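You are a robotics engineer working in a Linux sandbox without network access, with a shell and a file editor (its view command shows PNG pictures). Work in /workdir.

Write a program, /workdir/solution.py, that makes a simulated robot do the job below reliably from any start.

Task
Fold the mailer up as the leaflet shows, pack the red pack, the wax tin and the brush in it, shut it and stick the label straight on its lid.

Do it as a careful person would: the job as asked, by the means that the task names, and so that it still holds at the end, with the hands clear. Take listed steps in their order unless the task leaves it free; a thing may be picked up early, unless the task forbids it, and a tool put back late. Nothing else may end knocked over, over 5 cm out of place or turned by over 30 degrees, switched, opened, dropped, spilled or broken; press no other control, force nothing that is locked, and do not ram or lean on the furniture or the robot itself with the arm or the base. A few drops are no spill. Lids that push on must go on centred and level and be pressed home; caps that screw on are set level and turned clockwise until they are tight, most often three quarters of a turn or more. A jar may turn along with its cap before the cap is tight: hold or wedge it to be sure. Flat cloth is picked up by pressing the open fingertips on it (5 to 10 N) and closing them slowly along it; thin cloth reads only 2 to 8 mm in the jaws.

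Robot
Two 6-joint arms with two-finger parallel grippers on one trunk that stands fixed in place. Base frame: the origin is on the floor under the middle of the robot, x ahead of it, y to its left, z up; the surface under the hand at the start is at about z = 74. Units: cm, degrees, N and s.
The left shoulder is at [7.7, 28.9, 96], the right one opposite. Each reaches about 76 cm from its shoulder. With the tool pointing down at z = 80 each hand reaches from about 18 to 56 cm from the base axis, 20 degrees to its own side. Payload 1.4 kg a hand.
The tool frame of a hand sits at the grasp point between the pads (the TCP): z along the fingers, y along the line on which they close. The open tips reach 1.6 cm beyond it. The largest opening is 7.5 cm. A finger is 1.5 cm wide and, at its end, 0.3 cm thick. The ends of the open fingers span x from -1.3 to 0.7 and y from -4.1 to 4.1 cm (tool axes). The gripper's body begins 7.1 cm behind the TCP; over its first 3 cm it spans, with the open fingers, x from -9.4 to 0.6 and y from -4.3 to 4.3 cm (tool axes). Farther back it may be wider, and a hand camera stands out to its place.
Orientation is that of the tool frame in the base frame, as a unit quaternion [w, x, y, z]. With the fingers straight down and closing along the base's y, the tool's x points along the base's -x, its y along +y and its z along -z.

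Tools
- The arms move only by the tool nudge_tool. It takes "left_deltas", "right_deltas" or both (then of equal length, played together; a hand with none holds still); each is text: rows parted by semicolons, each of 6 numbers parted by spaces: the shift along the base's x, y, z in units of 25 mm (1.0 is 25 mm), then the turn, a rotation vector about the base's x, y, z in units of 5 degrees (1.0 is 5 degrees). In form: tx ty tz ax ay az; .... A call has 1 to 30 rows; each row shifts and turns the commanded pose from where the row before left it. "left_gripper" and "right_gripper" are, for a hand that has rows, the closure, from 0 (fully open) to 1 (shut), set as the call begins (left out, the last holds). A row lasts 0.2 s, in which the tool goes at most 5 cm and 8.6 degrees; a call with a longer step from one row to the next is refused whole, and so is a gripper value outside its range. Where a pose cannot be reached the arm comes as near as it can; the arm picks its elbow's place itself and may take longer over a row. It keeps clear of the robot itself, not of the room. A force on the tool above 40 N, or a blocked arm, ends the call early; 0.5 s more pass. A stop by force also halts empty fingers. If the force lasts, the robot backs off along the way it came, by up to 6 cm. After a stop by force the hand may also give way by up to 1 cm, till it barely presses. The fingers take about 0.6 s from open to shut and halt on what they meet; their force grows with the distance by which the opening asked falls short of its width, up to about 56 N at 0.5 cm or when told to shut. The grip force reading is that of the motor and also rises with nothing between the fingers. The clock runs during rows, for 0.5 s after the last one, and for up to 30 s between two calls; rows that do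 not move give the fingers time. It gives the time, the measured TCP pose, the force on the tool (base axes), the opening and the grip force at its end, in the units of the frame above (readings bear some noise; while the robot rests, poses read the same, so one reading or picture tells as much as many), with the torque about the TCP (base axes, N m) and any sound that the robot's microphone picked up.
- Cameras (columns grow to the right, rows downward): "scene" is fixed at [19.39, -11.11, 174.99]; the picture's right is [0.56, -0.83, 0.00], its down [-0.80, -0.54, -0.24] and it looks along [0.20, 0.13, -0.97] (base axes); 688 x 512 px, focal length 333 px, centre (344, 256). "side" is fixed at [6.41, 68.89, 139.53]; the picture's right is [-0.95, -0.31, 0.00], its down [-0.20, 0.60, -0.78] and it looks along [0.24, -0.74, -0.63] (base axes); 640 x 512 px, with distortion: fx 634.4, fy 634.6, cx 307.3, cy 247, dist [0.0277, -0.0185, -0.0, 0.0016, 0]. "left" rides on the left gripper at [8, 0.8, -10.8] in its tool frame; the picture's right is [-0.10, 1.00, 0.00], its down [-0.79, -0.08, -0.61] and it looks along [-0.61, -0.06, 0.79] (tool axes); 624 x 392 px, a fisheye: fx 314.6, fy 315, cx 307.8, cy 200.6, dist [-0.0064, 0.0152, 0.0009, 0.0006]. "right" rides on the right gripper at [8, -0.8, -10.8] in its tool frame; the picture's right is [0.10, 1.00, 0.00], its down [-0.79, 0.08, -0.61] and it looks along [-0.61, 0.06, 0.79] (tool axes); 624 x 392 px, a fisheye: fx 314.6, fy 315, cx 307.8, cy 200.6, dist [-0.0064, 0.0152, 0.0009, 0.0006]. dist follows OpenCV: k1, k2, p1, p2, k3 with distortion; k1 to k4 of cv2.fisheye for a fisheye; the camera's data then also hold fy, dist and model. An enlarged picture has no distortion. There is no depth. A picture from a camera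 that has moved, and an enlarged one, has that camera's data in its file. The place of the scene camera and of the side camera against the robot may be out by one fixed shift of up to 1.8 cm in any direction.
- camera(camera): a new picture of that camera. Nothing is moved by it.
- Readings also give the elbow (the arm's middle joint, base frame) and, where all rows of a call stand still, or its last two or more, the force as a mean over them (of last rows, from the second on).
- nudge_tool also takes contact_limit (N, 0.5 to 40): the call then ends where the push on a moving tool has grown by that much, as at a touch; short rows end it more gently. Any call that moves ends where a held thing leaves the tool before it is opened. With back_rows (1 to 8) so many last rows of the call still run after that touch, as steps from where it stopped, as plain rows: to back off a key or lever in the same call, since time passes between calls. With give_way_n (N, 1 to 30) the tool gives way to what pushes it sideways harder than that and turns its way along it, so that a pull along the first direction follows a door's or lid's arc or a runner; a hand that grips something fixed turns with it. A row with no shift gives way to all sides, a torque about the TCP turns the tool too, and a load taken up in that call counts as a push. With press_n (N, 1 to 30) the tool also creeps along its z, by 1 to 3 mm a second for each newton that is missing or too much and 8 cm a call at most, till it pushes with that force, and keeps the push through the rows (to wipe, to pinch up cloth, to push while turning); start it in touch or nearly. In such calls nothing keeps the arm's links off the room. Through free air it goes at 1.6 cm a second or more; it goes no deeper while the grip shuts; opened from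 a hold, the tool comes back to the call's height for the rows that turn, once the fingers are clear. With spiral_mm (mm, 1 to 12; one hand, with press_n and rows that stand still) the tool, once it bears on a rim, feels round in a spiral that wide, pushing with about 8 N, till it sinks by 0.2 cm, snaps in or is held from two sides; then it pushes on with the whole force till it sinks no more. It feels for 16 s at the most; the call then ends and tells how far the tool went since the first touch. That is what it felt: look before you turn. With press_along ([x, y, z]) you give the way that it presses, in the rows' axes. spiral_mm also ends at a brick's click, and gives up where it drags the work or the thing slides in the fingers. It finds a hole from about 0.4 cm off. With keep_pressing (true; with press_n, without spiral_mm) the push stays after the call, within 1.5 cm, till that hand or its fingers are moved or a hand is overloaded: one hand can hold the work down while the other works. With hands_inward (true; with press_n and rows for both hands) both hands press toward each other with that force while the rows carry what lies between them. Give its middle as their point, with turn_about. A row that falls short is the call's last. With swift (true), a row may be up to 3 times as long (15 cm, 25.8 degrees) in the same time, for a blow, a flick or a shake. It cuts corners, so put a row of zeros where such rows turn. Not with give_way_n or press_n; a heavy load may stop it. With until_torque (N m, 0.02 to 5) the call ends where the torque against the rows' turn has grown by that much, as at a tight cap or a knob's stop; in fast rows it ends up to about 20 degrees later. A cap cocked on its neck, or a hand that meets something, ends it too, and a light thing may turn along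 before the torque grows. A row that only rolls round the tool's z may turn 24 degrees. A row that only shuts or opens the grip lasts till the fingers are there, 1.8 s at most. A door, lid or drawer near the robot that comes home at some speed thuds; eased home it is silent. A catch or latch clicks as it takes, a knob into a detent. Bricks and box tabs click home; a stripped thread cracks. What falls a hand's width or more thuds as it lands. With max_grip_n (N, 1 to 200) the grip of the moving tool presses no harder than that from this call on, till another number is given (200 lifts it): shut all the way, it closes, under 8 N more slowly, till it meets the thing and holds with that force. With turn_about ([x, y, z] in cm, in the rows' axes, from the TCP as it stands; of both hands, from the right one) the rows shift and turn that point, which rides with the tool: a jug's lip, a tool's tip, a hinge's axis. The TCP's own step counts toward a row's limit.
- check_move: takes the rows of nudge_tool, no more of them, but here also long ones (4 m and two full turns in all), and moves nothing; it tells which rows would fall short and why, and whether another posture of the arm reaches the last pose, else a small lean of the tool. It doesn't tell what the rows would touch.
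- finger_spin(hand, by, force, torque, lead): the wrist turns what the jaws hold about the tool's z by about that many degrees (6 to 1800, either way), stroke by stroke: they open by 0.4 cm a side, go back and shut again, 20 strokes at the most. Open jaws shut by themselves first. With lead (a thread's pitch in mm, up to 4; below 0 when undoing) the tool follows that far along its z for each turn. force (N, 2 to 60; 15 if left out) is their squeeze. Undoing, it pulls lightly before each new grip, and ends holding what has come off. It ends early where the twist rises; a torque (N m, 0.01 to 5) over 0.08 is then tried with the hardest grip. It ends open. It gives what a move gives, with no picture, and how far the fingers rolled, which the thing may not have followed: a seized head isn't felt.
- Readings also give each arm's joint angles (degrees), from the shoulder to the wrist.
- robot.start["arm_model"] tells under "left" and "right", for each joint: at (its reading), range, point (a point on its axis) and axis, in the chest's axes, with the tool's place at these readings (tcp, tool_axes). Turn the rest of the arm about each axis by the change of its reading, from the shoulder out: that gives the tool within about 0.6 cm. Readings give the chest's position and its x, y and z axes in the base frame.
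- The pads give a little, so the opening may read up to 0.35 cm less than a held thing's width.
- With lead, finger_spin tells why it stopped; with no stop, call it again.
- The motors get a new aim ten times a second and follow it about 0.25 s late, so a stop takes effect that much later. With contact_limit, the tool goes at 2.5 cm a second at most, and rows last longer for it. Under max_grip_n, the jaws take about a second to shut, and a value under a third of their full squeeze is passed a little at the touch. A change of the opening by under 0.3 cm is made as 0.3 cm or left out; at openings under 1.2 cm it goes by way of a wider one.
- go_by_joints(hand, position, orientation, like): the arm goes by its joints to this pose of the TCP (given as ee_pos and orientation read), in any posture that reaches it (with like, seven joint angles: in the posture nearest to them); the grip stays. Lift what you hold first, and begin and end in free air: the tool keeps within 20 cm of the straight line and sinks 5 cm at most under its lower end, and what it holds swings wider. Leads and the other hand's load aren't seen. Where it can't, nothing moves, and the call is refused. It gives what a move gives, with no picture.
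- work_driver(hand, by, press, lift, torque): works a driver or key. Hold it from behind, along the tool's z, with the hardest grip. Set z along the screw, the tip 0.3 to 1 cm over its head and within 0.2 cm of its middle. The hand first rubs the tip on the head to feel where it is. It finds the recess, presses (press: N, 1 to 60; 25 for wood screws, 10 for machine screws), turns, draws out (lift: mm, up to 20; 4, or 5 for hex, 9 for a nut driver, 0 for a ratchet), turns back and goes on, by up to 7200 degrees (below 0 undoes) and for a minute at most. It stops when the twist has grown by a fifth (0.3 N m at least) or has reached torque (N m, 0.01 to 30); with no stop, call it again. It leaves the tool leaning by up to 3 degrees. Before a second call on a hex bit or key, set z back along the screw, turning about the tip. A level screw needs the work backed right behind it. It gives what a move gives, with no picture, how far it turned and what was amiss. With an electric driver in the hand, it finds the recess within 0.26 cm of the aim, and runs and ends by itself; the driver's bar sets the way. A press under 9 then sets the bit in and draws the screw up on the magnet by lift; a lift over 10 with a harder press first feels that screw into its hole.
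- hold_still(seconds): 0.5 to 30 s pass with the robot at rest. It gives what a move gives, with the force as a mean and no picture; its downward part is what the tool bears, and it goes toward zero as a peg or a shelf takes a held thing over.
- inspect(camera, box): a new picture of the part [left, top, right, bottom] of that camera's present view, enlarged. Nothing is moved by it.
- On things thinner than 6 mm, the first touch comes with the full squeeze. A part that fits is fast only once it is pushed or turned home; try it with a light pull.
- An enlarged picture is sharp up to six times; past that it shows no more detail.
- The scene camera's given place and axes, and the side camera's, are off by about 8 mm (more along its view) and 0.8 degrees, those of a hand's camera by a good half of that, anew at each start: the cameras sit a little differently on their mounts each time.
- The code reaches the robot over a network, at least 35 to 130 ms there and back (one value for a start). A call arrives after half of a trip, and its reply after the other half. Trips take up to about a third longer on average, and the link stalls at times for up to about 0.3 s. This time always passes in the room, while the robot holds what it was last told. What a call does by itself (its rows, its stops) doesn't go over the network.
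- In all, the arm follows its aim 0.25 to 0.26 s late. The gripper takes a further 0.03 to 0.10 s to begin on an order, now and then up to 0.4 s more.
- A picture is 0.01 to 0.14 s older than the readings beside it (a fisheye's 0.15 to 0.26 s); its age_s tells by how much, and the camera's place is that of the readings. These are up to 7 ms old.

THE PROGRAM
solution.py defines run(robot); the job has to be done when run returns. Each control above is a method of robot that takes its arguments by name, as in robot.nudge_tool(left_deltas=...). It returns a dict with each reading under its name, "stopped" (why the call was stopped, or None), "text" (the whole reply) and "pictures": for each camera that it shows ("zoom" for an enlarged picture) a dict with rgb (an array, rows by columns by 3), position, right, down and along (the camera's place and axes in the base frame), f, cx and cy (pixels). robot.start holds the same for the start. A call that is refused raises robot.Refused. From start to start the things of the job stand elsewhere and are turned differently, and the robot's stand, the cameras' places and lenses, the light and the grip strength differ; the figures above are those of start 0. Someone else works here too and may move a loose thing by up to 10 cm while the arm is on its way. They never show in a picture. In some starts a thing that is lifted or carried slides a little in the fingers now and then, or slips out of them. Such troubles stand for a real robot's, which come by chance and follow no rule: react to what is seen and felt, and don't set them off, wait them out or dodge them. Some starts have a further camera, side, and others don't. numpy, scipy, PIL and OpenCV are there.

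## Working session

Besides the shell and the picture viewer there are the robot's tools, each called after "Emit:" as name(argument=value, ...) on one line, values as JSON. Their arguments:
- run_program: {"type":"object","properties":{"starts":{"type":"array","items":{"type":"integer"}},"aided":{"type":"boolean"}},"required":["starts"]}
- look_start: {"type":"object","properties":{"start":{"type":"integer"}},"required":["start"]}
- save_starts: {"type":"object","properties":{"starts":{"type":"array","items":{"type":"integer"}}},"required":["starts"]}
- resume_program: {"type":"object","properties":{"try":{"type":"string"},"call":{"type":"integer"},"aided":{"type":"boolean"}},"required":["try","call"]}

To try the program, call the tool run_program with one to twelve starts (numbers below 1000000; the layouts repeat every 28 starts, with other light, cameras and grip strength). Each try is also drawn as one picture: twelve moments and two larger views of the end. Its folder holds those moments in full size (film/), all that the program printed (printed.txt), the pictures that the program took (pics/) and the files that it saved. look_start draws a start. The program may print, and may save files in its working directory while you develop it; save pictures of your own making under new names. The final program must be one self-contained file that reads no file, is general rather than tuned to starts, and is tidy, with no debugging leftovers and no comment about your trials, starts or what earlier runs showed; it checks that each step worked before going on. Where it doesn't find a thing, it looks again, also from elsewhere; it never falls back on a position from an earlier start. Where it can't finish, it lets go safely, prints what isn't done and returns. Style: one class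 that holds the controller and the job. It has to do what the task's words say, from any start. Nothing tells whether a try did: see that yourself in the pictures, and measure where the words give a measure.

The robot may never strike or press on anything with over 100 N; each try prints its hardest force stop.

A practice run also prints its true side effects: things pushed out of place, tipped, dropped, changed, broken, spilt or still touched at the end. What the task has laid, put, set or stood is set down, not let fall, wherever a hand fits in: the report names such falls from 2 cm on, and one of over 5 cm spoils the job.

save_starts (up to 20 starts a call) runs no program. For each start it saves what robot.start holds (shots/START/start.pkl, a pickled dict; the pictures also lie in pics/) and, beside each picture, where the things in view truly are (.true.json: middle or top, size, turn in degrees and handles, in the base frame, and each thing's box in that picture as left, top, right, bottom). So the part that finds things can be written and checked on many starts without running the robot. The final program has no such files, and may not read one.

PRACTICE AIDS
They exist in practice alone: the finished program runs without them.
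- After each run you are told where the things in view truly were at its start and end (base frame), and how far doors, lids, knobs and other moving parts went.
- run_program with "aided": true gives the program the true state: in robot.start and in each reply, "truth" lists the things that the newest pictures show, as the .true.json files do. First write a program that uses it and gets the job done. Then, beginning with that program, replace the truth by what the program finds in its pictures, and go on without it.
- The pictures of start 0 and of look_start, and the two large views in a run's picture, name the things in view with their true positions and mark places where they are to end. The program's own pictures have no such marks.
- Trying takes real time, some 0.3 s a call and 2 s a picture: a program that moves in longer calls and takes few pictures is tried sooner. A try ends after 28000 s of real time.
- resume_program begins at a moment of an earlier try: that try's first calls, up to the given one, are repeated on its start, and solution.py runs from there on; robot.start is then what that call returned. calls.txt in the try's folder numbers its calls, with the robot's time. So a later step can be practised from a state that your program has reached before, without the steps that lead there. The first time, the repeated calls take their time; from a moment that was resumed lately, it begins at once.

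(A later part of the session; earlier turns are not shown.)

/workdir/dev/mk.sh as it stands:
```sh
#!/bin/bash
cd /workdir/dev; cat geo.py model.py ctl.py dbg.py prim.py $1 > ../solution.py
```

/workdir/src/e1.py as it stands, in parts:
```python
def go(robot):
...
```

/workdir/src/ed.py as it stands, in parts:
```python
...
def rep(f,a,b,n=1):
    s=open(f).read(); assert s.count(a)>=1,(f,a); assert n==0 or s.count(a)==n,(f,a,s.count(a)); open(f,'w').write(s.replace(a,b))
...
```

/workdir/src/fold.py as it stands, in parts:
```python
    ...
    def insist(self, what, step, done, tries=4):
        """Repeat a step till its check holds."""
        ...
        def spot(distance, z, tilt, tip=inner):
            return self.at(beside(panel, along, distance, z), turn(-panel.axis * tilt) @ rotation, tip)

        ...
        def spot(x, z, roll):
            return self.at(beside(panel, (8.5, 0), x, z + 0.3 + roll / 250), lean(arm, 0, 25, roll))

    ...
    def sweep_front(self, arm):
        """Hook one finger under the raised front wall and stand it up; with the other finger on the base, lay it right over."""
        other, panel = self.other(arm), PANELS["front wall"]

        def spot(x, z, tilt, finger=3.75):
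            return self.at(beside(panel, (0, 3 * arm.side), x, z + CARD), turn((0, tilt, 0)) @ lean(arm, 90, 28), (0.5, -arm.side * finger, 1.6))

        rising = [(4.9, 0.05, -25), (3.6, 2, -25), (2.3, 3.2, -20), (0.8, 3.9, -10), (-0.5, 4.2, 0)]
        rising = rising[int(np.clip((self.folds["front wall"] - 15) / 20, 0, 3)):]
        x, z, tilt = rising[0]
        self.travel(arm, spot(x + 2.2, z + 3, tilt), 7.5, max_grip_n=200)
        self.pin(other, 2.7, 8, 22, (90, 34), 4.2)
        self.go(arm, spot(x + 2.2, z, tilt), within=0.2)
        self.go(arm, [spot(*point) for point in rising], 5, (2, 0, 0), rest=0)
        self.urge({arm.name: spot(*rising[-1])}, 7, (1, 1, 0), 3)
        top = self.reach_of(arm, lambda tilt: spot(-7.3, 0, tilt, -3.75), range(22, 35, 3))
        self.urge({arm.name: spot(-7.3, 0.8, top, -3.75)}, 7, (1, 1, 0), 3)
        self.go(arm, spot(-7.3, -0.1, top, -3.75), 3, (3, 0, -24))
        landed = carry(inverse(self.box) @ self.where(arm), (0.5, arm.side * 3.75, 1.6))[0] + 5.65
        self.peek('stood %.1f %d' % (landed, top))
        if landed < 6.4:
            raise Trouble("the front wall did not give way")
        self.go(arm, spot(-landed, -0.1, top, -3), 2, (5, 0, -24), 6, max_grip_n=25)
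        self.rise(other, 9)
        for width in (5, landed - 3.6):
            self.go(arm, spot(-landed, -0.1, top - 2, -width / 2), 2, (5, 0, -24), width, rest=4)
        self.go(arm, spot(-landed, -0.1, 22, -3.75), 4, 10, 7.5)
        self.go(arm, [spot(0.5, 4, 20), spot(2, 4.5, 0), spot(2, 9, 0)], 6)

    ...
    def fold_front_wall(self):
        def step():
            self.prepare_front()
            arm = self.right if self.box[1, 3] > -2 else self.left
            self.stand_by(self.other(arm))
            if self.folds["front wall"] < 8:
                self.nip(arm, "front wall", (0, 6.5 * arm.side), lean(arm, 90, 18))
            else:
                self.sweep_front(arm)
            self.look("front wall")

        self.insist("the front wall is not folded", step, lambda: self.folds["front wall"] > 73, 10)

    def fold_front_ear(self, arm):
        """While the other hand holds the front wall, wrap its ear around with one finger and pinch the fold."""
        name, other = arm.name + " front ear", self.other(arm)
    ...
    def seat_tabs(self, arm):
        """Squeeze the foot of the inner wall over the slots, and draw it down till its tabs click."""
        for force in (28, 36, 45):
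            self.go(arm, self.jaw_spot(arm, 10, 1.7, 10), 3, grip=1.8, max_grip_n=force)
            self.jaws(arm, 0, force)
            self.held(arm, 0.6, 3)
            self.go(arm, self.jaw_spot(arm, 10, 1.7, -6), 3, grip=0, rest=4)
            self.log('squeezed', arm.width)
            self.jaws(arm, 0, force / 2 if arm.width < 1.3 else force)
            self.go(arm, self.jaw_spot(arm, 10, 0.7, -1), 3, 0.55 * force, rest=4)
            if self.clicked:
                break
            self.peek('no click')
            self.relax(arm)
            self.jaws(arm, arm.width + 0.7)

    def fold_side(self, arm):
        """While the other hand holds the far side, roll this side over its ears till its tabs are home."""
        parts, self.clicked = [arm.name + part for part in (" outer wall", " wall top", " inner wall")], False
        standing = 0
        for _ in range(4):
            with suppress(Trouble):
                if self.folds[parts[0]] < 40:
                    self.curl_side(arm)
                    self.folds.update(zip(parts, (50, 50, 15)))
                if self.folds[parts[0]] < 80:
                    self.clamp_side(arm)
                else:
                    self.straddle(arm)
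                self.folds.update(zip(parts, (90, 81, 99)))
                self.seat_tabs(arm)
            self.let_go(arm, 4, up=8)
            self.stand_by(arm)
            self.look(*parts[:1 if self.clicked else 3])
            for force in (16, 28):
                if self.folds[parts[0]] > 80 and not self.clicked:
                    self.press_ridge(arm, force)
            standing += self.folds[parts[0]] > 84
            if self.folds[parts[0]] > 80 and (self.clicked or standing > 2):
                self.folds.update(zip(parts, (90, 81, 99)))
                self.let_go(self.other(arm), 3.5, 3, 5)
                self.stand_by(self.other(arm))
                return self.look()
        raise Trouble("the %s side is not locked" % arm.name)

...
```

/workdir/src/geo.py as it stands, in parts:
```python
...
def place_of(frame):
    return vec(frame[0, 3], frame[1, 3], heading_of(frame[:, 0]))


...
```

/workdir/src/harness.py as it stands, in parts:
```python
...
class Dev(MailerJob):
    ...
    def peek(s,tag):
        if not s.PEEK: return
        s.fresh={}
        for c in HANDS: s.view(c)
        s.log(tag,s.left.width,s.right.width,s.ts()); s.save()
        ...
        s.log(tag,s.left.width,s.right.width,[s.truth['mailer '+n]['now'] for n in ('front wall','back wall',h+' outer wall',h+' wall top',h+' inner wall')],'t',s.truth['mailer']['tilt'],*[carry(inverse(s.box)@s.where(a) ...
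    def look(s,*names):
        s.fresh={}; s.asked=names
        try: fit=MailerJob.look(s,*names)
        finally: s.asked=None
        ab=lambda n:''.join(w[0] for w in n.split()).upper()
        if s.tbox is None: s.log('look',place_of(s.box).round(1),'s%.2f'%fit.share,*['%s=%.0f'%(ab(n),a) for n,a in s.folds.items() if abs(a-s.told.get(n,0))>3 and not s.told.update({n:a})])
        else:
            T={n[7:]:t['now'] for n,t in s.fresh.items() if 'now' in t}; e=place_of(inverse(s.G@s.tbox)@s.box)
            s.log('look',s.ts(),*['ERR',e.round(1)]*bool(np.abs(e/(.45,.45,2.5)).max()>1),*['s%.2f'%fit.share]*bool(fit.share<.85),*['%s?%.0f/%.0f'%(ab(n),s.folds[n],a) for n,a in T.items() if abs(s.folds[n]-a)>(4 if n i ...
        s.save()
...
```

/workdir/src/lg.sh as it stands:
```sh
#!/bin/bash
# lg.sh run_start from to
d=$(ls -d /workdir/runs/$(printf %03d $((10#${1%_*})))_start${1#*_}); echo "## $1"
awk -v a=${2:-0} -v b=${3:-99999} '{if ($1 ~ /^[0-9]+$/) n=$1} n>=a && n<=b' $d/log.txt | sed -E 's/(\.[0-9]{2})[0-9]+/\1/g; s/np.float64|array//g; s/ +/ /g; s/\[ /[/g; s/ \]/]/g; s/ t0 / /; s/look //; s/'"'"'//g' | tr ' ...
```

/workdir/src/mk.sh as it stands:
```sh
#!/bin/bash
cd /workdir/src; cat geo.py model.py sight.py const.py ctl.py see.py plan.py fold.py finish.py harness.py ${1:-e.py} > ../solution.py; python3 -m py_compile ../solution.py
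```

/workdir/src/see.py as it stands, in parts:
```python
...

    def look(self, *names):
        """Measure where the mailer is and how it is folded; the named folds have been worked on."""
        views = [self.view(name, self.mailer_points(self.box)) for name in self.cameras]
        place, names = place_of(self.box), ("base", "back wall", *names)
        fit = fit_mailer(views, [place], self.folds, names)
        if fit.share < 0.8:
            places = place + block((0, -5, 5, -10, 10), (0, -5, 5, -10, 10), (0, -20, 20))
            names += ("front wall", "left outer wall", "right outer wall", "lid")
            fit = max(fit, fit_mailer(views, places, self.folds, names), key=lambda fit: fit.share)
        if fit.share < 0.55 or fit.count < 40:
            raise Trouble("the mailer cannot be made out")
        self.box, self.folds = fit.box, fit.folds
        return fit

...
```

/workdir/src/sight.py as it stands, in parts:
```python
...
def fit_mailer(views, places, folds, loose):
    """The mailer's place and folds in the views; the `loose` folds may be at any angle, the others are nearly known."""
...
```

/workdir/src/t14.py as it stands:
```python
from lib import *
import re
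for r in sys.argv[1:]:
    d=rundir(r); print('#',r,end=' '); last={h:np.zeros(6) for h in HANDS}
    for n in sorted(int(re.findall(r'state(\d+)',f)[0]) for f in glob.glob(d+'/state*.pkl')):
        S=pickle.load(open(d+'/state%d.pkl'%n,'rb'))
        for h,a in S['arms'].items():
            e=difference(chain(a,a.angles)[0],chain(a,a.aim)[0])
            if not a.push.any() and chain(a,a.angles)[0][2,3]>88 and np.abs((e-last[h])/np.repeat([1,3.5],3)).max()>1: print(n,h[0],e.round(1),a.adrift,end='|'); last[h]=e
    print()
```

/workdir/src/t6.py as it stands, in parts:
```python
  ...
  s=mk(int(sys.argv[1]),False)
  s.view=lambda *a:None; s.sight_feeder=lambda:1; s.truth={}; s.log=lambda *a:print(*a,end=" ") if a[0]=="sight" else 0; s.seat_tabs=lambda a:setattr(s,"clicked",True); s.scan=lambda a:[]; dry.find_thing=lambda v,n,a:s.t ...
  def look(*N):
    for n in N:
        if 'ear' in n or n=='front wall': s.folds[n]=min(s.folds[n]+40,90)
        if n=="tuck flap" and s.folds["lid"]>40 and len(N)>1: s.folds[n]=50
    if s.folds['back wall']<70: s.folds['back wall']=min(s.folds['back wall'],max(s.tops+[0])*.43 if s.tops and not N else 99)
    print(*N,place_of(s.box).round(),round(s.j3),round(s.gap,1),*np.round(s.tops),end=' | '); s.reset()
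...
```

```bash
cd /workdir/src; ./lg.sh 127_6 | tr '|' '\n' | cut -c1-200; python3 t14.py 120_6 120_5 | cut -c1-600
```

```text
## 127_6
295 b 5.85 120.1 [([7.7, -0.3]), ([2.8, 2.9])] [-2.5, 2.8, 24.7] 0.0
297 c 5.85 120.2 [([7.7, -0.2]), ([2.8, 3.])] [-2.3, 2.6, 24.8] 0.0
298 d 4.88 131.9 [([7.7, -0.2]), ([3.5, 2.4])] [2.5, 2.3, 19.7] 0.0
299 d 4.03 141.9 [([7.4, -0.3]), ([4. , 1.8])] [-9.3, -1.5, 24.3] 3.8
301 f 7.5 87.2 [([6. , 0.6]), ([-0.8, 3.9])] [4.0, 0.9, 10.5] 0.2
302 g 7.5 61.9 [([5.5, 9.4]), ([-2. , 9.4])] [0.0, -0.1, -2.8] 0.0
305 [41.8 2.5 -1.8] FW=62

# 120_6 503 l [ 3.1 -1.3  3.2 -8.9  1.4  3.1] False|667 l [-0.  -0.   0.1  0.  -0.3 -0.2] False|
# 120_5 511 l [ 3.1 -2.1  3.2 -8.1  3.   3.3] False|674 l [ 0.1 -0.2 -0.1  0.2 -0.1 -0.2] False|731 r [ 2.2  1.1  2.2  5.1  0.7 -1.6] False|/workdir/src/t14.py:6: DeprecationWarning: Pickle, copy, and deepcopy support will be removed from itertools in Python 3.14.
  S=pickle.load(open(d+'/state%d.pkl'%n,'rb'))
```

```bash
cd /workdir/src && cat > p_.py <<'EOF'
from ed import *
rep('fold.py','''        for width in (5, landed - 3.6):
            self.go(arm, spot(-landed, -0.1, top - 2, -width / 2), 2, (5, 0, -24), width, rest=4)
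''','''        for width, tilt, rest in ((5, top - 2, 4), (landed - 3.6, top - 2, 10), (landed - 4.1, top - 5, 24)):
            self.go(arm, spot(-landed, -0.1, tilt, -width / 2), 2, (5, 0, -24), width, rest=rest)
        self.peek('laid')
''')
rep('fold.py','''lambda: self.folds["front wall"] > 73, 10)
''','''lambda: self.folds["front wall"] > 73, 10)
        with suppress(Trouble):
            self.insist("the front wall leans out", step, lambda: self.folds["front wall"] > 80.5, 3)
''')
rep('see.py','def look(self, *names):','def look(self, *names, guesses=((),)):')
rep('see.py','the named folds have been worked on."""','the named folds have been worked on, and may be as in one of the guesses."""')
rep('see.py','''        place, names = place_of(self.box), ("base", "back wall", *names)
        fit = fit_mailer(views, [place], self.folds, names)
''','''        guesses = [{**self.folds, **dict(zip(names, guess))} for guess in guesses]
        place, names = place_of(self.box), ("base", "back wall", *names)
        fit = max((fit_mailer(views, [place], folds, names) for folds in guesses), key=lambda fit: fit.share)
''')
rep('see.py','fit_mailer(views, places, self.folds, names), key','fit_mailer(views, places, guesses[0], names), key')
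rep('fold.py','''            self.look(*parts[:1 if self.clicked else 3])
''','''            if self.clicked:
                self.look(parts[0])
            if not self.clicked or self.folds[parts[0]] < 80:
                self.look(*parts, guesses=((52, 35, 71), (52, 36, 36), (90, 81, 99), (10, 5, 5)))
''')
rep('harness.py','def look(s,*names):','def look(s,*names,**k):')
rep('harness.py','MailerJob.look(s,*names)','MailerJob.look(s,*names,**k)')
EOF
python3 p_.py; ./mk.sh; sed -i 's/def look(\*N):/def look(*N,**k):/; s/dry.find_label=lambda \*a:np.zeros(3)/dry.find_label=lambda v,f:f/' t6.py; timeout 500 python3 t6.py 4 2>&1 | tail -5 | cut -c1-300
```

```text
  File "<string>", line 1163, in make_room
  File "<string>", line 1222, in carry_item
  File "<string>", line 903, in relax
  File "<string>", line 896, in anchor
AttributeError: 'Mock' object has no attribute 'go_by_joints'
```

```bash
cd /workdir/src && sed -i 's/^  s.view=lambda \*a:None;/  s.anchor=lambda a:setattr(a,"adrift",False); s.view=lambda *a:None;/' t6.py; timeout 500 python3 t6.py 4 2>&1 | tail -5 | cut -c1-300
```

```text
True
[29. -4.  0.] 143 4.0 | left back ear [29. -4.  0.] 125 4.5 | left back ear [29. -4.  0.] 142 3.3 | left back ear [29. -4.  0.] 141 3.3 | right back ear [29. -4.  0.] 130 4.2 | right back ear [29. -4.  0.] 144 3.1 | right back ear [29. -4.  0.] 143 3.1 | [31. -8.  0.] 143 3.3 | [31. -8.  0.] 142 7.1
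lid [39. -7.  0.] 102 9 | lid [39. -7.  0.] 110 4.6 | lid [39. -7.  0.] 121 4.6 | pack 17.813387123
lid tuck flap [39. -7.  0.] 130 4.6 | lid tuck flap left lid wing [39. -7.  0.] 104 9 | tuck flap [39. -7.  0.] 136 9 65 | lid tuck flap [39. -7.  0.] 137 9 | tuck flap [39. -7.  0.] 137 8.7 | lid tuck flap [39. -7.  0.] 137 9 | tuck flap [39. -7.  0.] 145 4.2 | lid [39. -7.  0.] 152 3.6 | shut 19.5
[ 42.  -4. -24.] 117 7.9 | [ 42.  -4. -24.] 128 8.4 | [ 42.  -4. -24.] 150 5.0 | label 22.110819294
```

Emit:
run_program(starts=[0,2,4,11,9,12,13,15,16,17,18,20], aided=true)

```text
start 0: the program ran to its end; ended at 1462 s after 879 calls; force stops 0; side effects: none; picture: runs/128_start0/film.png
truly, at the start (base frame, cm): mailer middle [31.3, 2.7, 74.1], turned -82.0 degrees; red pack middle [22.1, -24.4, 74.8], turned 34.0 degrees; mailer inside top [31.7, 2.7, 74.3], turned -82.0 degrees; wax tin middle [34.6, -27.1, 74.8], turned -168.0 degrees; brush middle [54.7, -16.7, 74.9], turned -5.0 degrees; label middle [38.3, 32.6, 81.5], turned -88.0 degrees; mailer right inner wall middle [34.1, -17.0, 74.1], turned to 0.0 degrees (shut 90.0, open 0.0); mailer left outer wall middle [29.5, 15.6, 74.1], turned to -0.0 degrees (shut 90.0, open 0.0); mailer right wall top middle [33.6, -13.6, 74.1], turned to 0.0 degrees (shut 90.0, open 0.0); mailer left wall top middle [29.0, 19.0, 74.1], turned to 0.0 degrees (shut 90.0, open 0.0); mailer left back ear middle [38.2, 15.8, 74.1], turned to 0.0 degrees (shut 90.0, open 0.0); mailer right outer wall middle [33.1, -10.2, 74.1], turned to -0.0 degrees (shut 90.0, open 0.0); mailer left front ear middle [21.1, 13.3, 74.1], turned to -0.0 degrees (shut 90.0, open 0.0); mailer left inner wall middle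 [28.6, 22.4, 74.1], turned to 0.0 degrees (shut 90.0, open 0.0); mailer back wall middle [40.1, 3.9, 74.1], turned to -0.0 degrees (shut 90.0, open 0.0); mailer right front ear middle [24.4, -10.4, 74.1], turned to -0.0 degrees (shut 90.0, open 0.0)
truly, at the end (base frame, cm): mailer middle [42.1, -4.6, 74.1], turned -92.0 degrees; red pack middle [42.1, 0.7, 75.1], turned 93.0 degrees; mailer inside top [42.5, -4.6, 74.3], turned -92.0 degrees; wax tin middle [42.4, -4.1, 75.1], turned 85.0 degrees; brush middle [42.0, -9.4, 75.2], turned -93.0 degrees; label middle [38.3, 32.6, 81.5], turned -88.0 degrees; label feeder middle [42.3, 32.7, 77.7], turned -88.0 degrees; mailer right wall top middle [41.8, -14.1, 80.5], turned to 84.0 degrees (shut 90.0, open 0.0); mailer right front ear middle [38.6, -14.0, 77.2], turned to 89.5 degrees (shut 90.0, open 0.0); mailer right outer wall middle [41.7, -14.5, 77.3], turned to 89.6 degrees (shut 90.0, open 0.0); mailer right inner wall middle [41.8, -13.8, 77.4], turned to 95.3 degrees (shut 90.0, open 0.0); mailer right lid wing middle [41.9, -12.8, 78.0], turned to 103.3 degrees (shut 90.0, open 0.0); mailer right back ear middle [44.8, -14.2, 77.1], turned to 89.5 degrees (shut 90.0, open 0.0); mailer lid middle [42.1, -4.6, 80.2], turned to 91.5 degrees (shut 90.0, open 0.0); mailer front wall middle [36.4, -4.4, 77.3], turned to 89.4 degrees (shut 90.0, open 0.0); mailer tuck flap middle [36.7, -4.5, 77.2], turned to 88.1 degrees (shut 90.0, open 0.0)
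truly, parts that move: mailer right inner wall turns from 90 (shut) to 0 (open) degrees: 0 at the start, 0 to 97.8 on the way, 95.3 at the end; mailer left outer wall turns from 90 (shut) to 0 (open) degrees: -0 at the start, -0 to 90.4 on the way, 89.6 at the end; mailer right wall top turns from 90 (shut) to 0 (open) degrees: 0 at the start, 0 to 99 on the way, 84 at the end; mailer left wall top turns from 90 (shut) to 0 (open) degrees: 0 at the start, 0 to 99.6 on the way, 80.2 at the end; mailer left back ear turns from 90 (shut) to 0 (open) degrees: 0 at the start, -0.1 to 171.1 on the way, 89.5 at the end; mailer right outer wall turns from 90 (shut) to 0 (open) degrees: -0 at the start, -0.2 to 90.5 on the way, 89.6 at the end; mailer left front ear turns from 90 (shut) to 0 (open) degrees: -0 at the start, -21.9 to 172 on the way, 89.5 at the end; mailer left inner wall turns from 90 (shut) to 0 (open) degrees: 0 at the start, 0 to 110.5 on the way, 99 at the end
Stopped: the lid is not shut. Not done: shutting it, labelling it.
879 1644
{'nudge_tool': 1374.7, 'camera': 130.1, 'inspect': 27.6, 'go_by_joints': 47.8, 'tr': 1} 55

start 2: the program ran to its end; ended at 1506 s after 911 calls; force stops 0; side effects: none; picture: runs/128_start2/film.png
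truly, at the start (base frame, cm): mailer middle [24.8, 12.3, 74.1], turned -113.0 degrees; red pack middle [29.4, -16.7, 74.8], turned -43.0 degrees; mailer inside top [25.2, 12.2, 74.3], turned -113.0 degrees; wax tin middle [42.6, -23.7, 74.8], turned 136.0 degrees; brush middle [41.1, -14.4, 74.9], turned -37.0 degrees; label middle [39.7, 36.9, 81.5], turned -61.0 degrees; mailer left outer wall middle [29.8, 24.3, 74.1], turned to -0.0 degrees (shut 90.0, open 0.0); mailer left back ear middle [37.4, 20.0, 74.1], turned to 0.0 degrees (shut 90.0, open 0.0); mailer left wall top middle [31.2, 27.5, 74.1], turned to 0.0 degrees (shut 90.0, open 0.0); mailer left inner wall middle [32.5, 30.7, 74.1], turned to 0.0 degrees (shut 90.0, open 0.0); mailer right lid wing middle [36.6, -4.6, 74.1], turned to 0.0 degrees (shut 90.0, open 0.0); mailer right back ear middle [28.1, -2.1, 74.1], turned to 0.0 degrees (shut 90.0, open 0.0); mailer left front ear middle [21.5, 26.7, 74.1], turned to -0.0 degrees (shut 90.0, open 0.0); mailer back wall middle [32.9, 8.9, 74.1], turned to -0.0 degrees (shut 90.0, open 0.0); mailer left lid wing middle [45.2, 15.7, 74.1], turned to 0.0 degrees (shut 90.0, open 0.0); mailer right inner wall middle [17.0, -6.0, 74.1], turned to 0.0 degrees (shut 90.0, open 0.0)
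truly, at the end (base frame, cm): mailer middle [42.5, -6.4, 74.1], turned -90.0 degrees; red pack middle [42.2, -1.4, 75.1], turned -86.0 degrees; mailer inside top [42.9, -6.4, 74.3], turned -90.0 degrees; wax tin middle [42.5, -6.2, 75.1], turned 127.0 degrees; brush middle [42.9, -11.3, 75.2], turned -89.0 degrees; label middle [43.1, -6.2, 80.4], turned -90.0 degrees; label feeder middle [43.3, 38.8, 77.7], turned -61.0 degrees; mailer right wall top middle [42.6, -15.9, 80.5], turned to 84.9 degrees (shut 90.0, open 0.0); mailer right outer wall middle [42.6, -16.3, 77.3], turned to 89.6 degrees (shut 90.0, open 0.0); mailer right inner wall middle [42.6, -15.5, 77.4], turned to 94.4 degrees (shut 90.0, open 0.0); mailer right lid wing middle [42.6, -14.6, 78.0], turned to 103.2 degrees (shut 90.0, open 0.0); mailer right back ear middle [45.7, -15.9, 77.1], turned to 89.5 degrees (shut 90.0, open 0.0); mailer lid middle [42.6, -6.4, 80.2], turned to 91.2 degrees (shut 90.0, open 0.0); mailer front wall middle [36.8, -6.4, 77.3], turned to 89.2 degrees (shut 90.0, open 0.0); mailer tuck flap middle [37.1, -6.4, 77.2], turned to 88.4 degrees (shut 90.0, open 0.0); mailer left wall top middle [42.5, 3.1, 80.5], turned to 80.2 degrees (shut 90.0, open 0.0)
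truly, parts that move: mailer left outer wall turns from 90 (shut) to 0 (open) degrees: -0 at the start, -0 to 90.4 on the way, 89.6 at the end; mailer left back ear turns from 90 (shut) to 0 (open) degrees: 0 at the start, 0 to 170.2 on the way, 89.5 at the end; mailer left wall top turns from 90 (shut) to 0 (open) degrees: 0 at the start, 0 to 99.4 on the way, 80.2 at the end; mailer left inner wall turns from 90 (shut) to 0 (open) degrees: 0 at the start, 0 to 110.3 on the way, 99.1 at the end; mailer right lid wing turns from 90 (shut) to 0 (open) degrees: 0 at the start, -0.9 to 172 on the way, 103.2 at the end; mailer right back ear turns from 90 (shut) to 0 (open) degrees: 0 at the start, 0 to 167.2 on the way, 89.5 at the end; mailer left front ear turns from 90 (shut) to 0 (open) degrees: -0 at the start, -15.8 to 172 on the way, 89.5 at the end; mailer back wall turns from 90 (shut) to 0 (open) degrees: -0 at the start, -0.2 to 91.2 on the way, 91.2 at the end
911 1724
{'nudge_tool': 1454.7, 'camera': 126.6, 'inspect': 25.9, 'go_by_joints': 44.7} 61

start 4: the program ran to its end; ended at 1170 s after 703 calls; force stops 0; side effects: none; picture: runs/128_start4/film.png
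truly, at the start (base frame, cm): mailer middle [38.9, 7.8, 74.1], turned -74.0 degrees; red pack middle [50.3, -21.3, 74.8], turned -92.0 degrees; mailer inside top [39.3, 7.9, 74.3], turned -74.0 degrees; wax tin middle [29.3, -23.0, 74.8], turned 146.0 degrees; brush middle [60.6, -28.9, 74.9], turned 119.0 degrees; label middle [44.7, 39.6, 81.5], turned -124.0 degrees; mailer front wall middle [30.4, 5.4, 74.1], turned to 0.0 degrees (shut 90.0, open 0.0); mailer left front ear middle [27.3, 16.9, 74.1], turned to -0.0 degrees (shut 90.0, open 0.0); mailer left outer wall middle [35.3, 20.3, 74.1], turned to -0.0 degrees (shut 90.0, open 0.0); mailer left wall top middle [34.4, 23.6, 74.1], turned to 0.0 degrees (shut 90.0, open 0.0); mailer back wall middle [47.4, 10.2, 74.1], turned to -0.0 degrees (shut 90.0, open 0.0); mailer left inner wall middle [33.5, 26.9, 74.1], turned to 0.0 degrees (shut 90.0, open 0.0); mailer left back ear middle [43.9, 21.7, 74.1], turned to 0.0 degrees (shut 90.0, open 0.0); mailer right front ear middle [33.8, -6.1, 74.1], turned to -0.0 degrees (shut 90.0, open 0.0); mailer right outer wall middle [42.4, -4.7, 74.1], turned to -0.0 degrees (shut 90.0, open 0.0); mailer right wall top middle [43.4, -8.1, 74.1], turned to 0.0 degrees (shut 90.0, open 0.0)
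truly, at the end (base frame, cm): mailer middle [41.6, -5.3, 74.1], turned -91.0 degrees; red pack middle [41.7, 0.0, 75.1], turned -89.0 degrees; mailer inside top [42.0, -5.3, 74.3], turned -91.0 degrees; wax tin middle [41.8, -4.9, 75.1], turned 45.0 degrees; brush middle [41.9, -10.3, 75.2], turned 88.0 degrees; label middle [44.7, 39.6, 81.5], turned -124.0 degrees; label feeder middle [48.1, 37.3, 77.7], turned -124.0 degrees; mailer right wall top middle [41.5, -14.8, 80.5], turned to 82.9 degrees (shut 90.0, open 0.0); mailer right front ear middle [38.3, -14.8, 77.2], turned to 89.5 degrees (shut 90.0, open 0.0); mailer right outer wall middle [41.5, -15.2, 77.3], turned to 89.6 degrees (shut 90.0, open 0.0); mailer right inner wall middle [41.5, -14.4, 77.4], turned to 96.4 degrees (shut 90.0, open 0.0); mailer right lid wing middle [41.6, -13.5, 78.0], turned to 103.3 degrees (shut 90.0, open 0.0); mailer right back ear middle [44.6, -14.8, 77.1], turned to 89.5 degrees (shut 90.0, open 0.0); mailer lid middle [41.6, -5.3, 80.2], turned to 91.4 degrees (shut 90.0, open 0.0); mailer front wall middle [35.9, -5.2, 77.3], turned to 89.3 degrees (shut 90.0, open 0.0); mailer tuck flap middle [36.2, -5.2, 77.2], turned to 88.2 degrees (shut 90.0, open 0.0)
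truly, parts that move: mailer front wall turns from 90 (shut) to 0 (open) degrees: 0 at the start, 0 to 143 on the way, 89.3 at the end; mailer left front ear turns from 90 (shut) to 0 (open) degrees: -0 at the start, -18.1 to 172 on the way, 89.5 at the end; mailer left outer wall turns from 90 (shut) to 0 (open) degrees: -0 at the start, -0 to 90.4 on the way, 89.6 at the end; mailer left wall top turns from 90 (shut) to 0 (open) degrees: 0 at the start, 0 to 98.9 on the way, 80.5 at the end; mailer back wall turns from 90 (shut) to 0 (open) degrees: -0 at the start, -0 to 91.2 on the way, 91.1 at the end; mailer left inner wall turns from 90 (shut) to 0 (open) degrees: 0 at the start, 0 to 105.5 on the way, 98.8 at the end; mailer left back ear turns from 90 (shut) to 0 (open) degrees: 0 at the start, 0 to 171.9 on the way, 89.5 at the end; mailer right front ear turns from 90 (shut) to 0 (open) degrees: -0 at the start, -18.1 to 172 on the way, 89.5 at the end
Stopped: the lid is not shut. Not done: shutting it, labelling it.
703 1343
{'nudge_tool': 1130.6, 'camera': 99.8, 'tr': 2, 'inspect': 20.8, 'go_by_joints': 37.7} 45

start 11: the program ran to its end; ended at 2160 s after 1252 calls; force stops 0; side effects: none; picture: runs/128_start11/film.png
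truly, at the start (base frame, cm): mailer middle [40.7, 4.3, 74.1], turned -89.0 degrees; red pack middle [36.5, -25.7, 74.8], turned -16.0 degrees; mailer inside top [41.1, 4.3, 74.3], turned -89.0 degrees; wax tin middle [55.3, -17.1, 74.8], turned 142.0 degrees; brush middle [45.2, -26.0, 74.9], turned 73.0 degrees; label middle [39.4, 39.2, 81.5], turned -87.0 degrees; mailer right inner wall middle [40.9, -15.6, 74.1], turned to 0.0 degrees (shut 90.0, open 0.0); mailer left front ear middle [31.9, 16.2, 74.1], turned to -0.0 degrees (shut 90.0, open 0.0); mailer front wall middle [31.9, 4.2, 74.1], turned to 0.0 degrees (shut 90.0, open 0.0); mailer right wall top middle [40.8, -12.2, 74.1], turned to 0.0 degrees (shut 90.0, open 0.0); mailer right outer wall middle [40.8, -8.7, 74.1], turned to -0.0 degrees (shut 90.0, open 0.0); mailer right front ear middle [32.1, -7.8, 74.1], turned to -0.0 degrees (shut 90.0, open 0.0); mailer left outer wall middle [40.5, 17.3, 74.1], turned to -0.0 degrees (shut 90.0, open 0.0); mailer left wall top middle [40.5, 20.8, 74.1], turned to 0.0 degrees (shut 90.0, open 0.0); mailer left inner wall middle [40.5, 24.2, 74.1], turned to 0.0 degrees (shut 90.0, open 0.0); mailer right back ear middle [49.5, -7.6, 74.1], turned to 0.0 degrees (shut 90.0, open 0.0)
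truly, at the end (base frame, cm): mailer middle [41.6, 2.9, 74.1], turned -111.0 degrees; red pack middle [52.1, -41.8, 74.8], turned -105.0 degrees; mailer inside top [42.0, 2.7, 74.3], turned -111.0 degrees; wax tin middle [64.1, -41.9, 74.8], turned 124.0 degrees; brush middle [53.7, -30.0, 74.9], turned 91.0 degrees; label middle [39.4, 39.2, 81.5], turned -87.0 degrees; label feeder middle [43.4, 39.3, 77.7], turned -87.0 degrees; mailer left inner wall middle [48.8, 21.4, 74.3], turned to 0.1 degrees (shut 90.0, open 0.0); mailer right inner wall middle [36.1, -11.2, 78.7], turned to 72.5 degrees (shut 90.0, open 0.0); mailer right wall top middle [35.7, -12.3, 75.7], turned to 31.8 degrees (shut 90.0, open 0.0); mailer left wall top middle [47.6, 18.2, 74.2], turned to 0.3 degrees (shut 90.0, open 0.0); mailer left front ear middle [42.1, 12.6, 77.1], turned to 94.6 degrees (shut 90.0, open 0.0); mailer right lid wing middle [50.6, -12.5, 82.6], turned to -1.3 degrees (shut 90.0, open 0.0); mailer left outer wall middle [46.3, 15.0, 74.2], turned to 0.6 degrees (shut 90.0, open 0.0); mailer right outer wall middle [36.9, -9.2, 74.8], turned to 12.0 degrees (shut 90.0, open 0.0); mailer right back ear middle [43.8, -8.0, 78.1], turned to 93.3 degrees (shut 90.0, open 0.0)
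truly, parts that move: mailer right inner wall turns from 90 (shut) to 0 (open) degrees: 0 at the start, 0 to 148 on the way, 72.5 at the end; mailer left front ear turns from 90 (shut) to 0 (open) degrees: -0 at the start, -54.1 to 172 on the way, 94.6 at the end; mailer front wall turns from 90 (shut) to 0 (open) degrees: 0 at the start, 0 to 153.7 on the way, 91.6 at the end; mailer right wall top turns from 90 (shut) to 0 (open) degrees: 0 at the start, 0 to 70.2 on the way, 31.8 at the end; mailer right outer wall turns from 90 (shut) to 0 (open) degrees: -0 at the start, -0.1 to 90.5 on the way, 12 at the end; mailer right front ear turns from 90 (shut) to 0 (open) degrees: -0 at the start, -54.1 to 172 on the way, 91 at the end; mailer left outer wall turns from 90 (shut) to 0 (open) degrees: -0 at the start, -1.3 to 8.9 on the way, 0.6 at the end; mailer left wall top turns from 90 (shut) to 0 (open) degrees: 0 at the start, 0 to 0.3 on the way, 0.3 at the end
Stopped: the right side is not locked. Not done: folding the mailer, packing it, shutting it, labelling it.
1252 3244
{'nudge_tool': 2802.1, 'camera': 179.9, 'tr': 5, 'inspect': 29.0, 'go_by_joints': 151.2} 77

start 9: the program ran to its end; ended at 2068 s after 1223 calls; force stops 0; side effects: none; picture: runs/128_start9/film.png
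truly, at the start (base frame, cm): mailer middle [28.1, 9.2, 74.1], turned -63.0 degrees; red pack middle [43.7, -18.5, 74.8], turned -157.0 degrees; mailer inside top [28.5, 9.4, 74.3], turned -63.0 degrees; wax tin middle [27.8, -25.0, 74.8], turned -5.0 degrees; brush middle [49.6, -28.5, 74.9], turned -167.0 degrees; label middle [25.2, 37.0, 81.5], turned -70.0 degrees; mailer back wall middle [36.0, 13.2, 74.1], turned to -0.0 degrees (shut 90.0, open 0.0); mailer right inner wall middle [37.0, -8.6, 74.1], turned to 0.0 degrees (shut 90.0, open 0.0); mailer right wall top middle [35.5, -5.5, 74.1], turned to 0.0 degrees (shut 90.0, open 0.0); mailer right front ear middle [25.7, -5.4, 74.1], turned to -0.0 degrees (shut 90.0, open 0.0); mailer right outer wall middle [33.9, -2.4, 74.1], turned to -0.0 degrees (shut 90.0, open 0.0); mailer left back ear middle [30.5, 23.8, 74.1], turned to 0.0 degrees (shut 90.0, open 0.0); mailer front wall middle [20.3, 5.3, 74.1], turned to 0.0 degrees (shut 90.0, open 0.0); mailer right back ear middle [41.2, 2.4, 74.1], turned to 0.0 degrees (shut 90.0, open 0.0); mailer left outer wall middle [22.3, 20.9, 74.1], turned to -0.0 degrees (shut 90.0, open 0.0); mailer lid middle [43.7, 17.0, 74.1], turned to -0.0 degrees (shut 90.0, open 0.0)
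truly, at the end (base frame, cm): mailer middle [41.0, 3.1, 74.1], turned -111.0 degrees; red pack middle [59.8, -40.9, 74.8], turned -101.0 degrees; mailer inside top [41.4, 2.9, 74.3], turned -111.0 degrees; wax tin middle [49.5, -41.2, 74.8], turned -61.0 degrees; brush middle [57.8, -29.1, 74.9], turned -90.0 degrees; label middle [25.2, 37.0, 81.5], turned -70.0 degrees; label feeder middle [29.0, 38.4, 77.7], turned -70.0 degrees; mailer left inner wall middle [48.2, 21.6, 74.3], turned to -0.0 degrees (shut 90.0, open 0.0); mailer left front ear middle [41.2, 13.0, 77.4], turned to 92.6 degrees (shut 90.0, open 0.0); mailer left wall top middle [46.9, 18.4, 74.2], turned to 0.4 degrees (shut 90.0, open 0.0); mailer right inner wall middle [35.5, -11.3, 78.9], turned to 66.4 degrees (shut 90.0, open 0.0); mailer left outer wall middle [45.7, 15.2, 74.2], turned to 0.6 degrees (shut 90.0, open 0.0); mailer right wall top middle [35.2, -12.1, 75.8], turned to 30.6 degrees (shut 90.0, open 0.0); mailer right lid wing middle [50.1, -12.2, 82.6], turned to -1.2 degrees (shut 90.0, open 0.0); mailer right outer wall middle [36.4, -9.0, 74.8], turned to 12.7 degrees (shut 90.0, open 0.0); mailer left back ear middle [50.0, 9.7, 78.1], turned to 91.7 degrees (shut 90.0, open 0.0)
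truly, parts that move: mailer back wall turns from 90 (shut) to 0 (open) degrees: -0 at the start, -0 to 92.4 on the way, 45.8 at the end; mailer right inner wall turns from 90 (shut) to 0 (open) degrees: 0 at the start, 0 to 133.1 on the way, 66.4 at the end; mailer right wall top turns from 90 (shut) to 0 (open) degrees: 0 at the start, 0 to 61.8 on the way, 30.6 at the end; mailer right front ear turns from 90 (shut) to 0 (open) degrees: -0 at the start, -20.9 to 172 on the way, 91.7 at the end; mailer right outer wall turns from 90 (shut) to 0 (open) degrees: -0 at the start, -0.1 to 90.5 on the way, 12.7 at the end; mailer left back ear turns from 90 (shut) to 0 (open) degrees: 0 at the start, 0 to 170.5 on the way, 91.7 at the end; mailer front wall turns from 90 (shut) to 0 (open) degrees: 0 at the start, 0 to 144.1 on the way, 85.1 at the end; mailer right back ear turns from 90 (shut) to 0 (open) degrees: 0 at the start, 0 to 167.5 on the way, 91.7 at the end
Stopped: the right side is not locked. Not done: folding the mailer, packing it, shutting it, labelling it.
1223 3034
{'nudge_tool': 2604.1, 'camera': 163.6, 'inspect': 27.8, 'go_by_joints': 141.8, 'tr': 6} 86

start 12: the program ran to its end; ended at 1221 s after 748 calls; force stops 0; side effects: none; picture: runs/128_start12/film.png
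truly, at the start (base frame, cm): mailer middle [35.5, -0.6, 74.1], turned -96.0 degrees; red pack middle [53.3, -36.0, 74.8], turned 87.0 degrees; mailer inside top [35.8, -0.6, 74.3], turned -96.0 degrees; wax tin middle [35.0, -30.6, 74.8], turned 83.0 degrees; brush middle [65.3, -17.8, 74.9], turned 82.0 degrees; label middle [54.4, 34.5, 81.5], turned -73.0 degrees; mailer front wall middle [26.7, 0.4, 74.1], turned to -0.0 degrees (shut 90.0, open 0.0); mailer left front ear middle [28.2, 12.3, 74.1], turned to -0.0 degrees (shut 90.0, open 0.0); mailer right inner wall middle [33.2, -20.4, 74.1], turned to 0.0 degrees (shut 90.0, open 0.0); mailer right wall top middle [33.6, -17.0, 74.1], turned to 0.0 degrees (shut 90.0, open 0.0); mailer left outer wall middle [36.9, 12.4, 74.1], turned to -0.0 degrees (shut 90.0, open 0.0); mailer right outer wall middle [34.0, -13.5, 74.1], turned to -0.0 degrees (shut 90.0, open 0.0); mailer left wall top middle [37.3, 15.8, 74.1], turned to 0.0 degrees (shut 90.0, open 0.0); mailer right front ear middle [25.5, -11.5, 74.1], turned to -0.0 degrees (shut 90.0, open 0.0); mailer right back ear middle [42.7, -13.5, 74.1], turned to 0.0 degrees (shut 90.0, open 0.0); mailer left inner wall middle [37.7, 19.2, 74.1], turned to 0.0 degrees (shut 90.0, open 0.0)
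truly, at the end (base frame, cm): mailer middle [41.4, -5.5, 74.1], turned -87.0 degrees; red pack middle [41.2, -1.1, 75.1], turned 96.0 degrees; mailer inside top [41.8, -5.5, 74.3], turned -87.0 degrees; wax tin middle [41.6, -5.5, 76.0], turned -2.0 degrees; brush middle [41.6, -10.3, 75.2], turned 93.0 degrees; label middle [41.5, -5.9, 80.4], turned -85.0 degrees; mailer right wall top middle [42.0, -15.1, 80.5], turned to 81.9 degrees (shut 90.0, open 0.0); mailer right front ear middle [38.8, -15.2, 77.2], turned to 89.5 degrees (shut 90.0, open 0.0); label feeder middle [58.2, 35.7, 77.7], turned -73.0 degrees; mailer right outer wall middle [42.0, -15.4, 77.3], turned to 89.6 degrees (shut 90.0, open 0.0); mailer right inner wall middle [42.0, -14.7, 77.4], turned to 97.4 degrees (shut 90.0, open 0.0); mailer right lid wing middle [42.0, -13.7, 78.0], turned to 103.2 degrees (shut 90.0, open 0.0); mailer right back ear middle [45.1, -14.9, 77.1], turned to 89.5 degrees (shut 90.0, open 0.0); mailer lid middle [41.5, -5.5, 80.2], turned to 91.2 degrees (shut 90.0, open 0.0); mailer front wall middle [35.8, -5.9, 77.3], turned to 89.2 degrees (shut 90.0, open 0.0); mailer tuck flap middle [36.1, -5.9, 77.2], turned to 88.4 degrees (shut 90.0, open 0.0)
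truly, parts that move: mailer front wall turns from 90 (shut) to 0 (open) degrees: -0 at the start, -0 to 147 on the way, 89.2 at the end; mailer left front ear turns from 90 (shut) to 0 (open) degrees: -0 at the start, -27.9 to 172 on the way, 89.5 at the end; mailer right inner wall turns from 90 (shut) to 0 (open) degrees: 0 at the start, 0 to 100.8 on the way, 97.4 at the end; mailer right wall top turns from 90 (shut) to 0 (open) degrees: 0 at the start, 0 to 99.6 on the way, 81.9 at the end; mailer left outer wall turns from 90 (shut) to 0 (open) degrees: -0 at the start, -0 to 90.4 on the way, 89.6 at the end; mailer right outer wall turns from 90 (shut) to 0 (open) degrees: -0 at the start, -0 to 90.5 on the way, 89.6 at the end; mailer left wall top turns from 90 (shut) to 0 (open) degrees: 0 at the start, 0 to 99.6 on the way, 80.3 at the end; mailer right front ear turns from 90 (shut) to 0 (open) degrees: -0 at the start, -27.9 to 172 on the way, 89.5 at the end
748 1478
{'nudge_tool': 1256.6, 'camera': 108.1, 'inspect': 23.0, 'go_by_joints': 40.5, 'tr': 1} 43

start 13: the program ran to its end; ended at 573 s after 336 calls; force stops 0; side effects: none; picture: runs/128_start13/film.png
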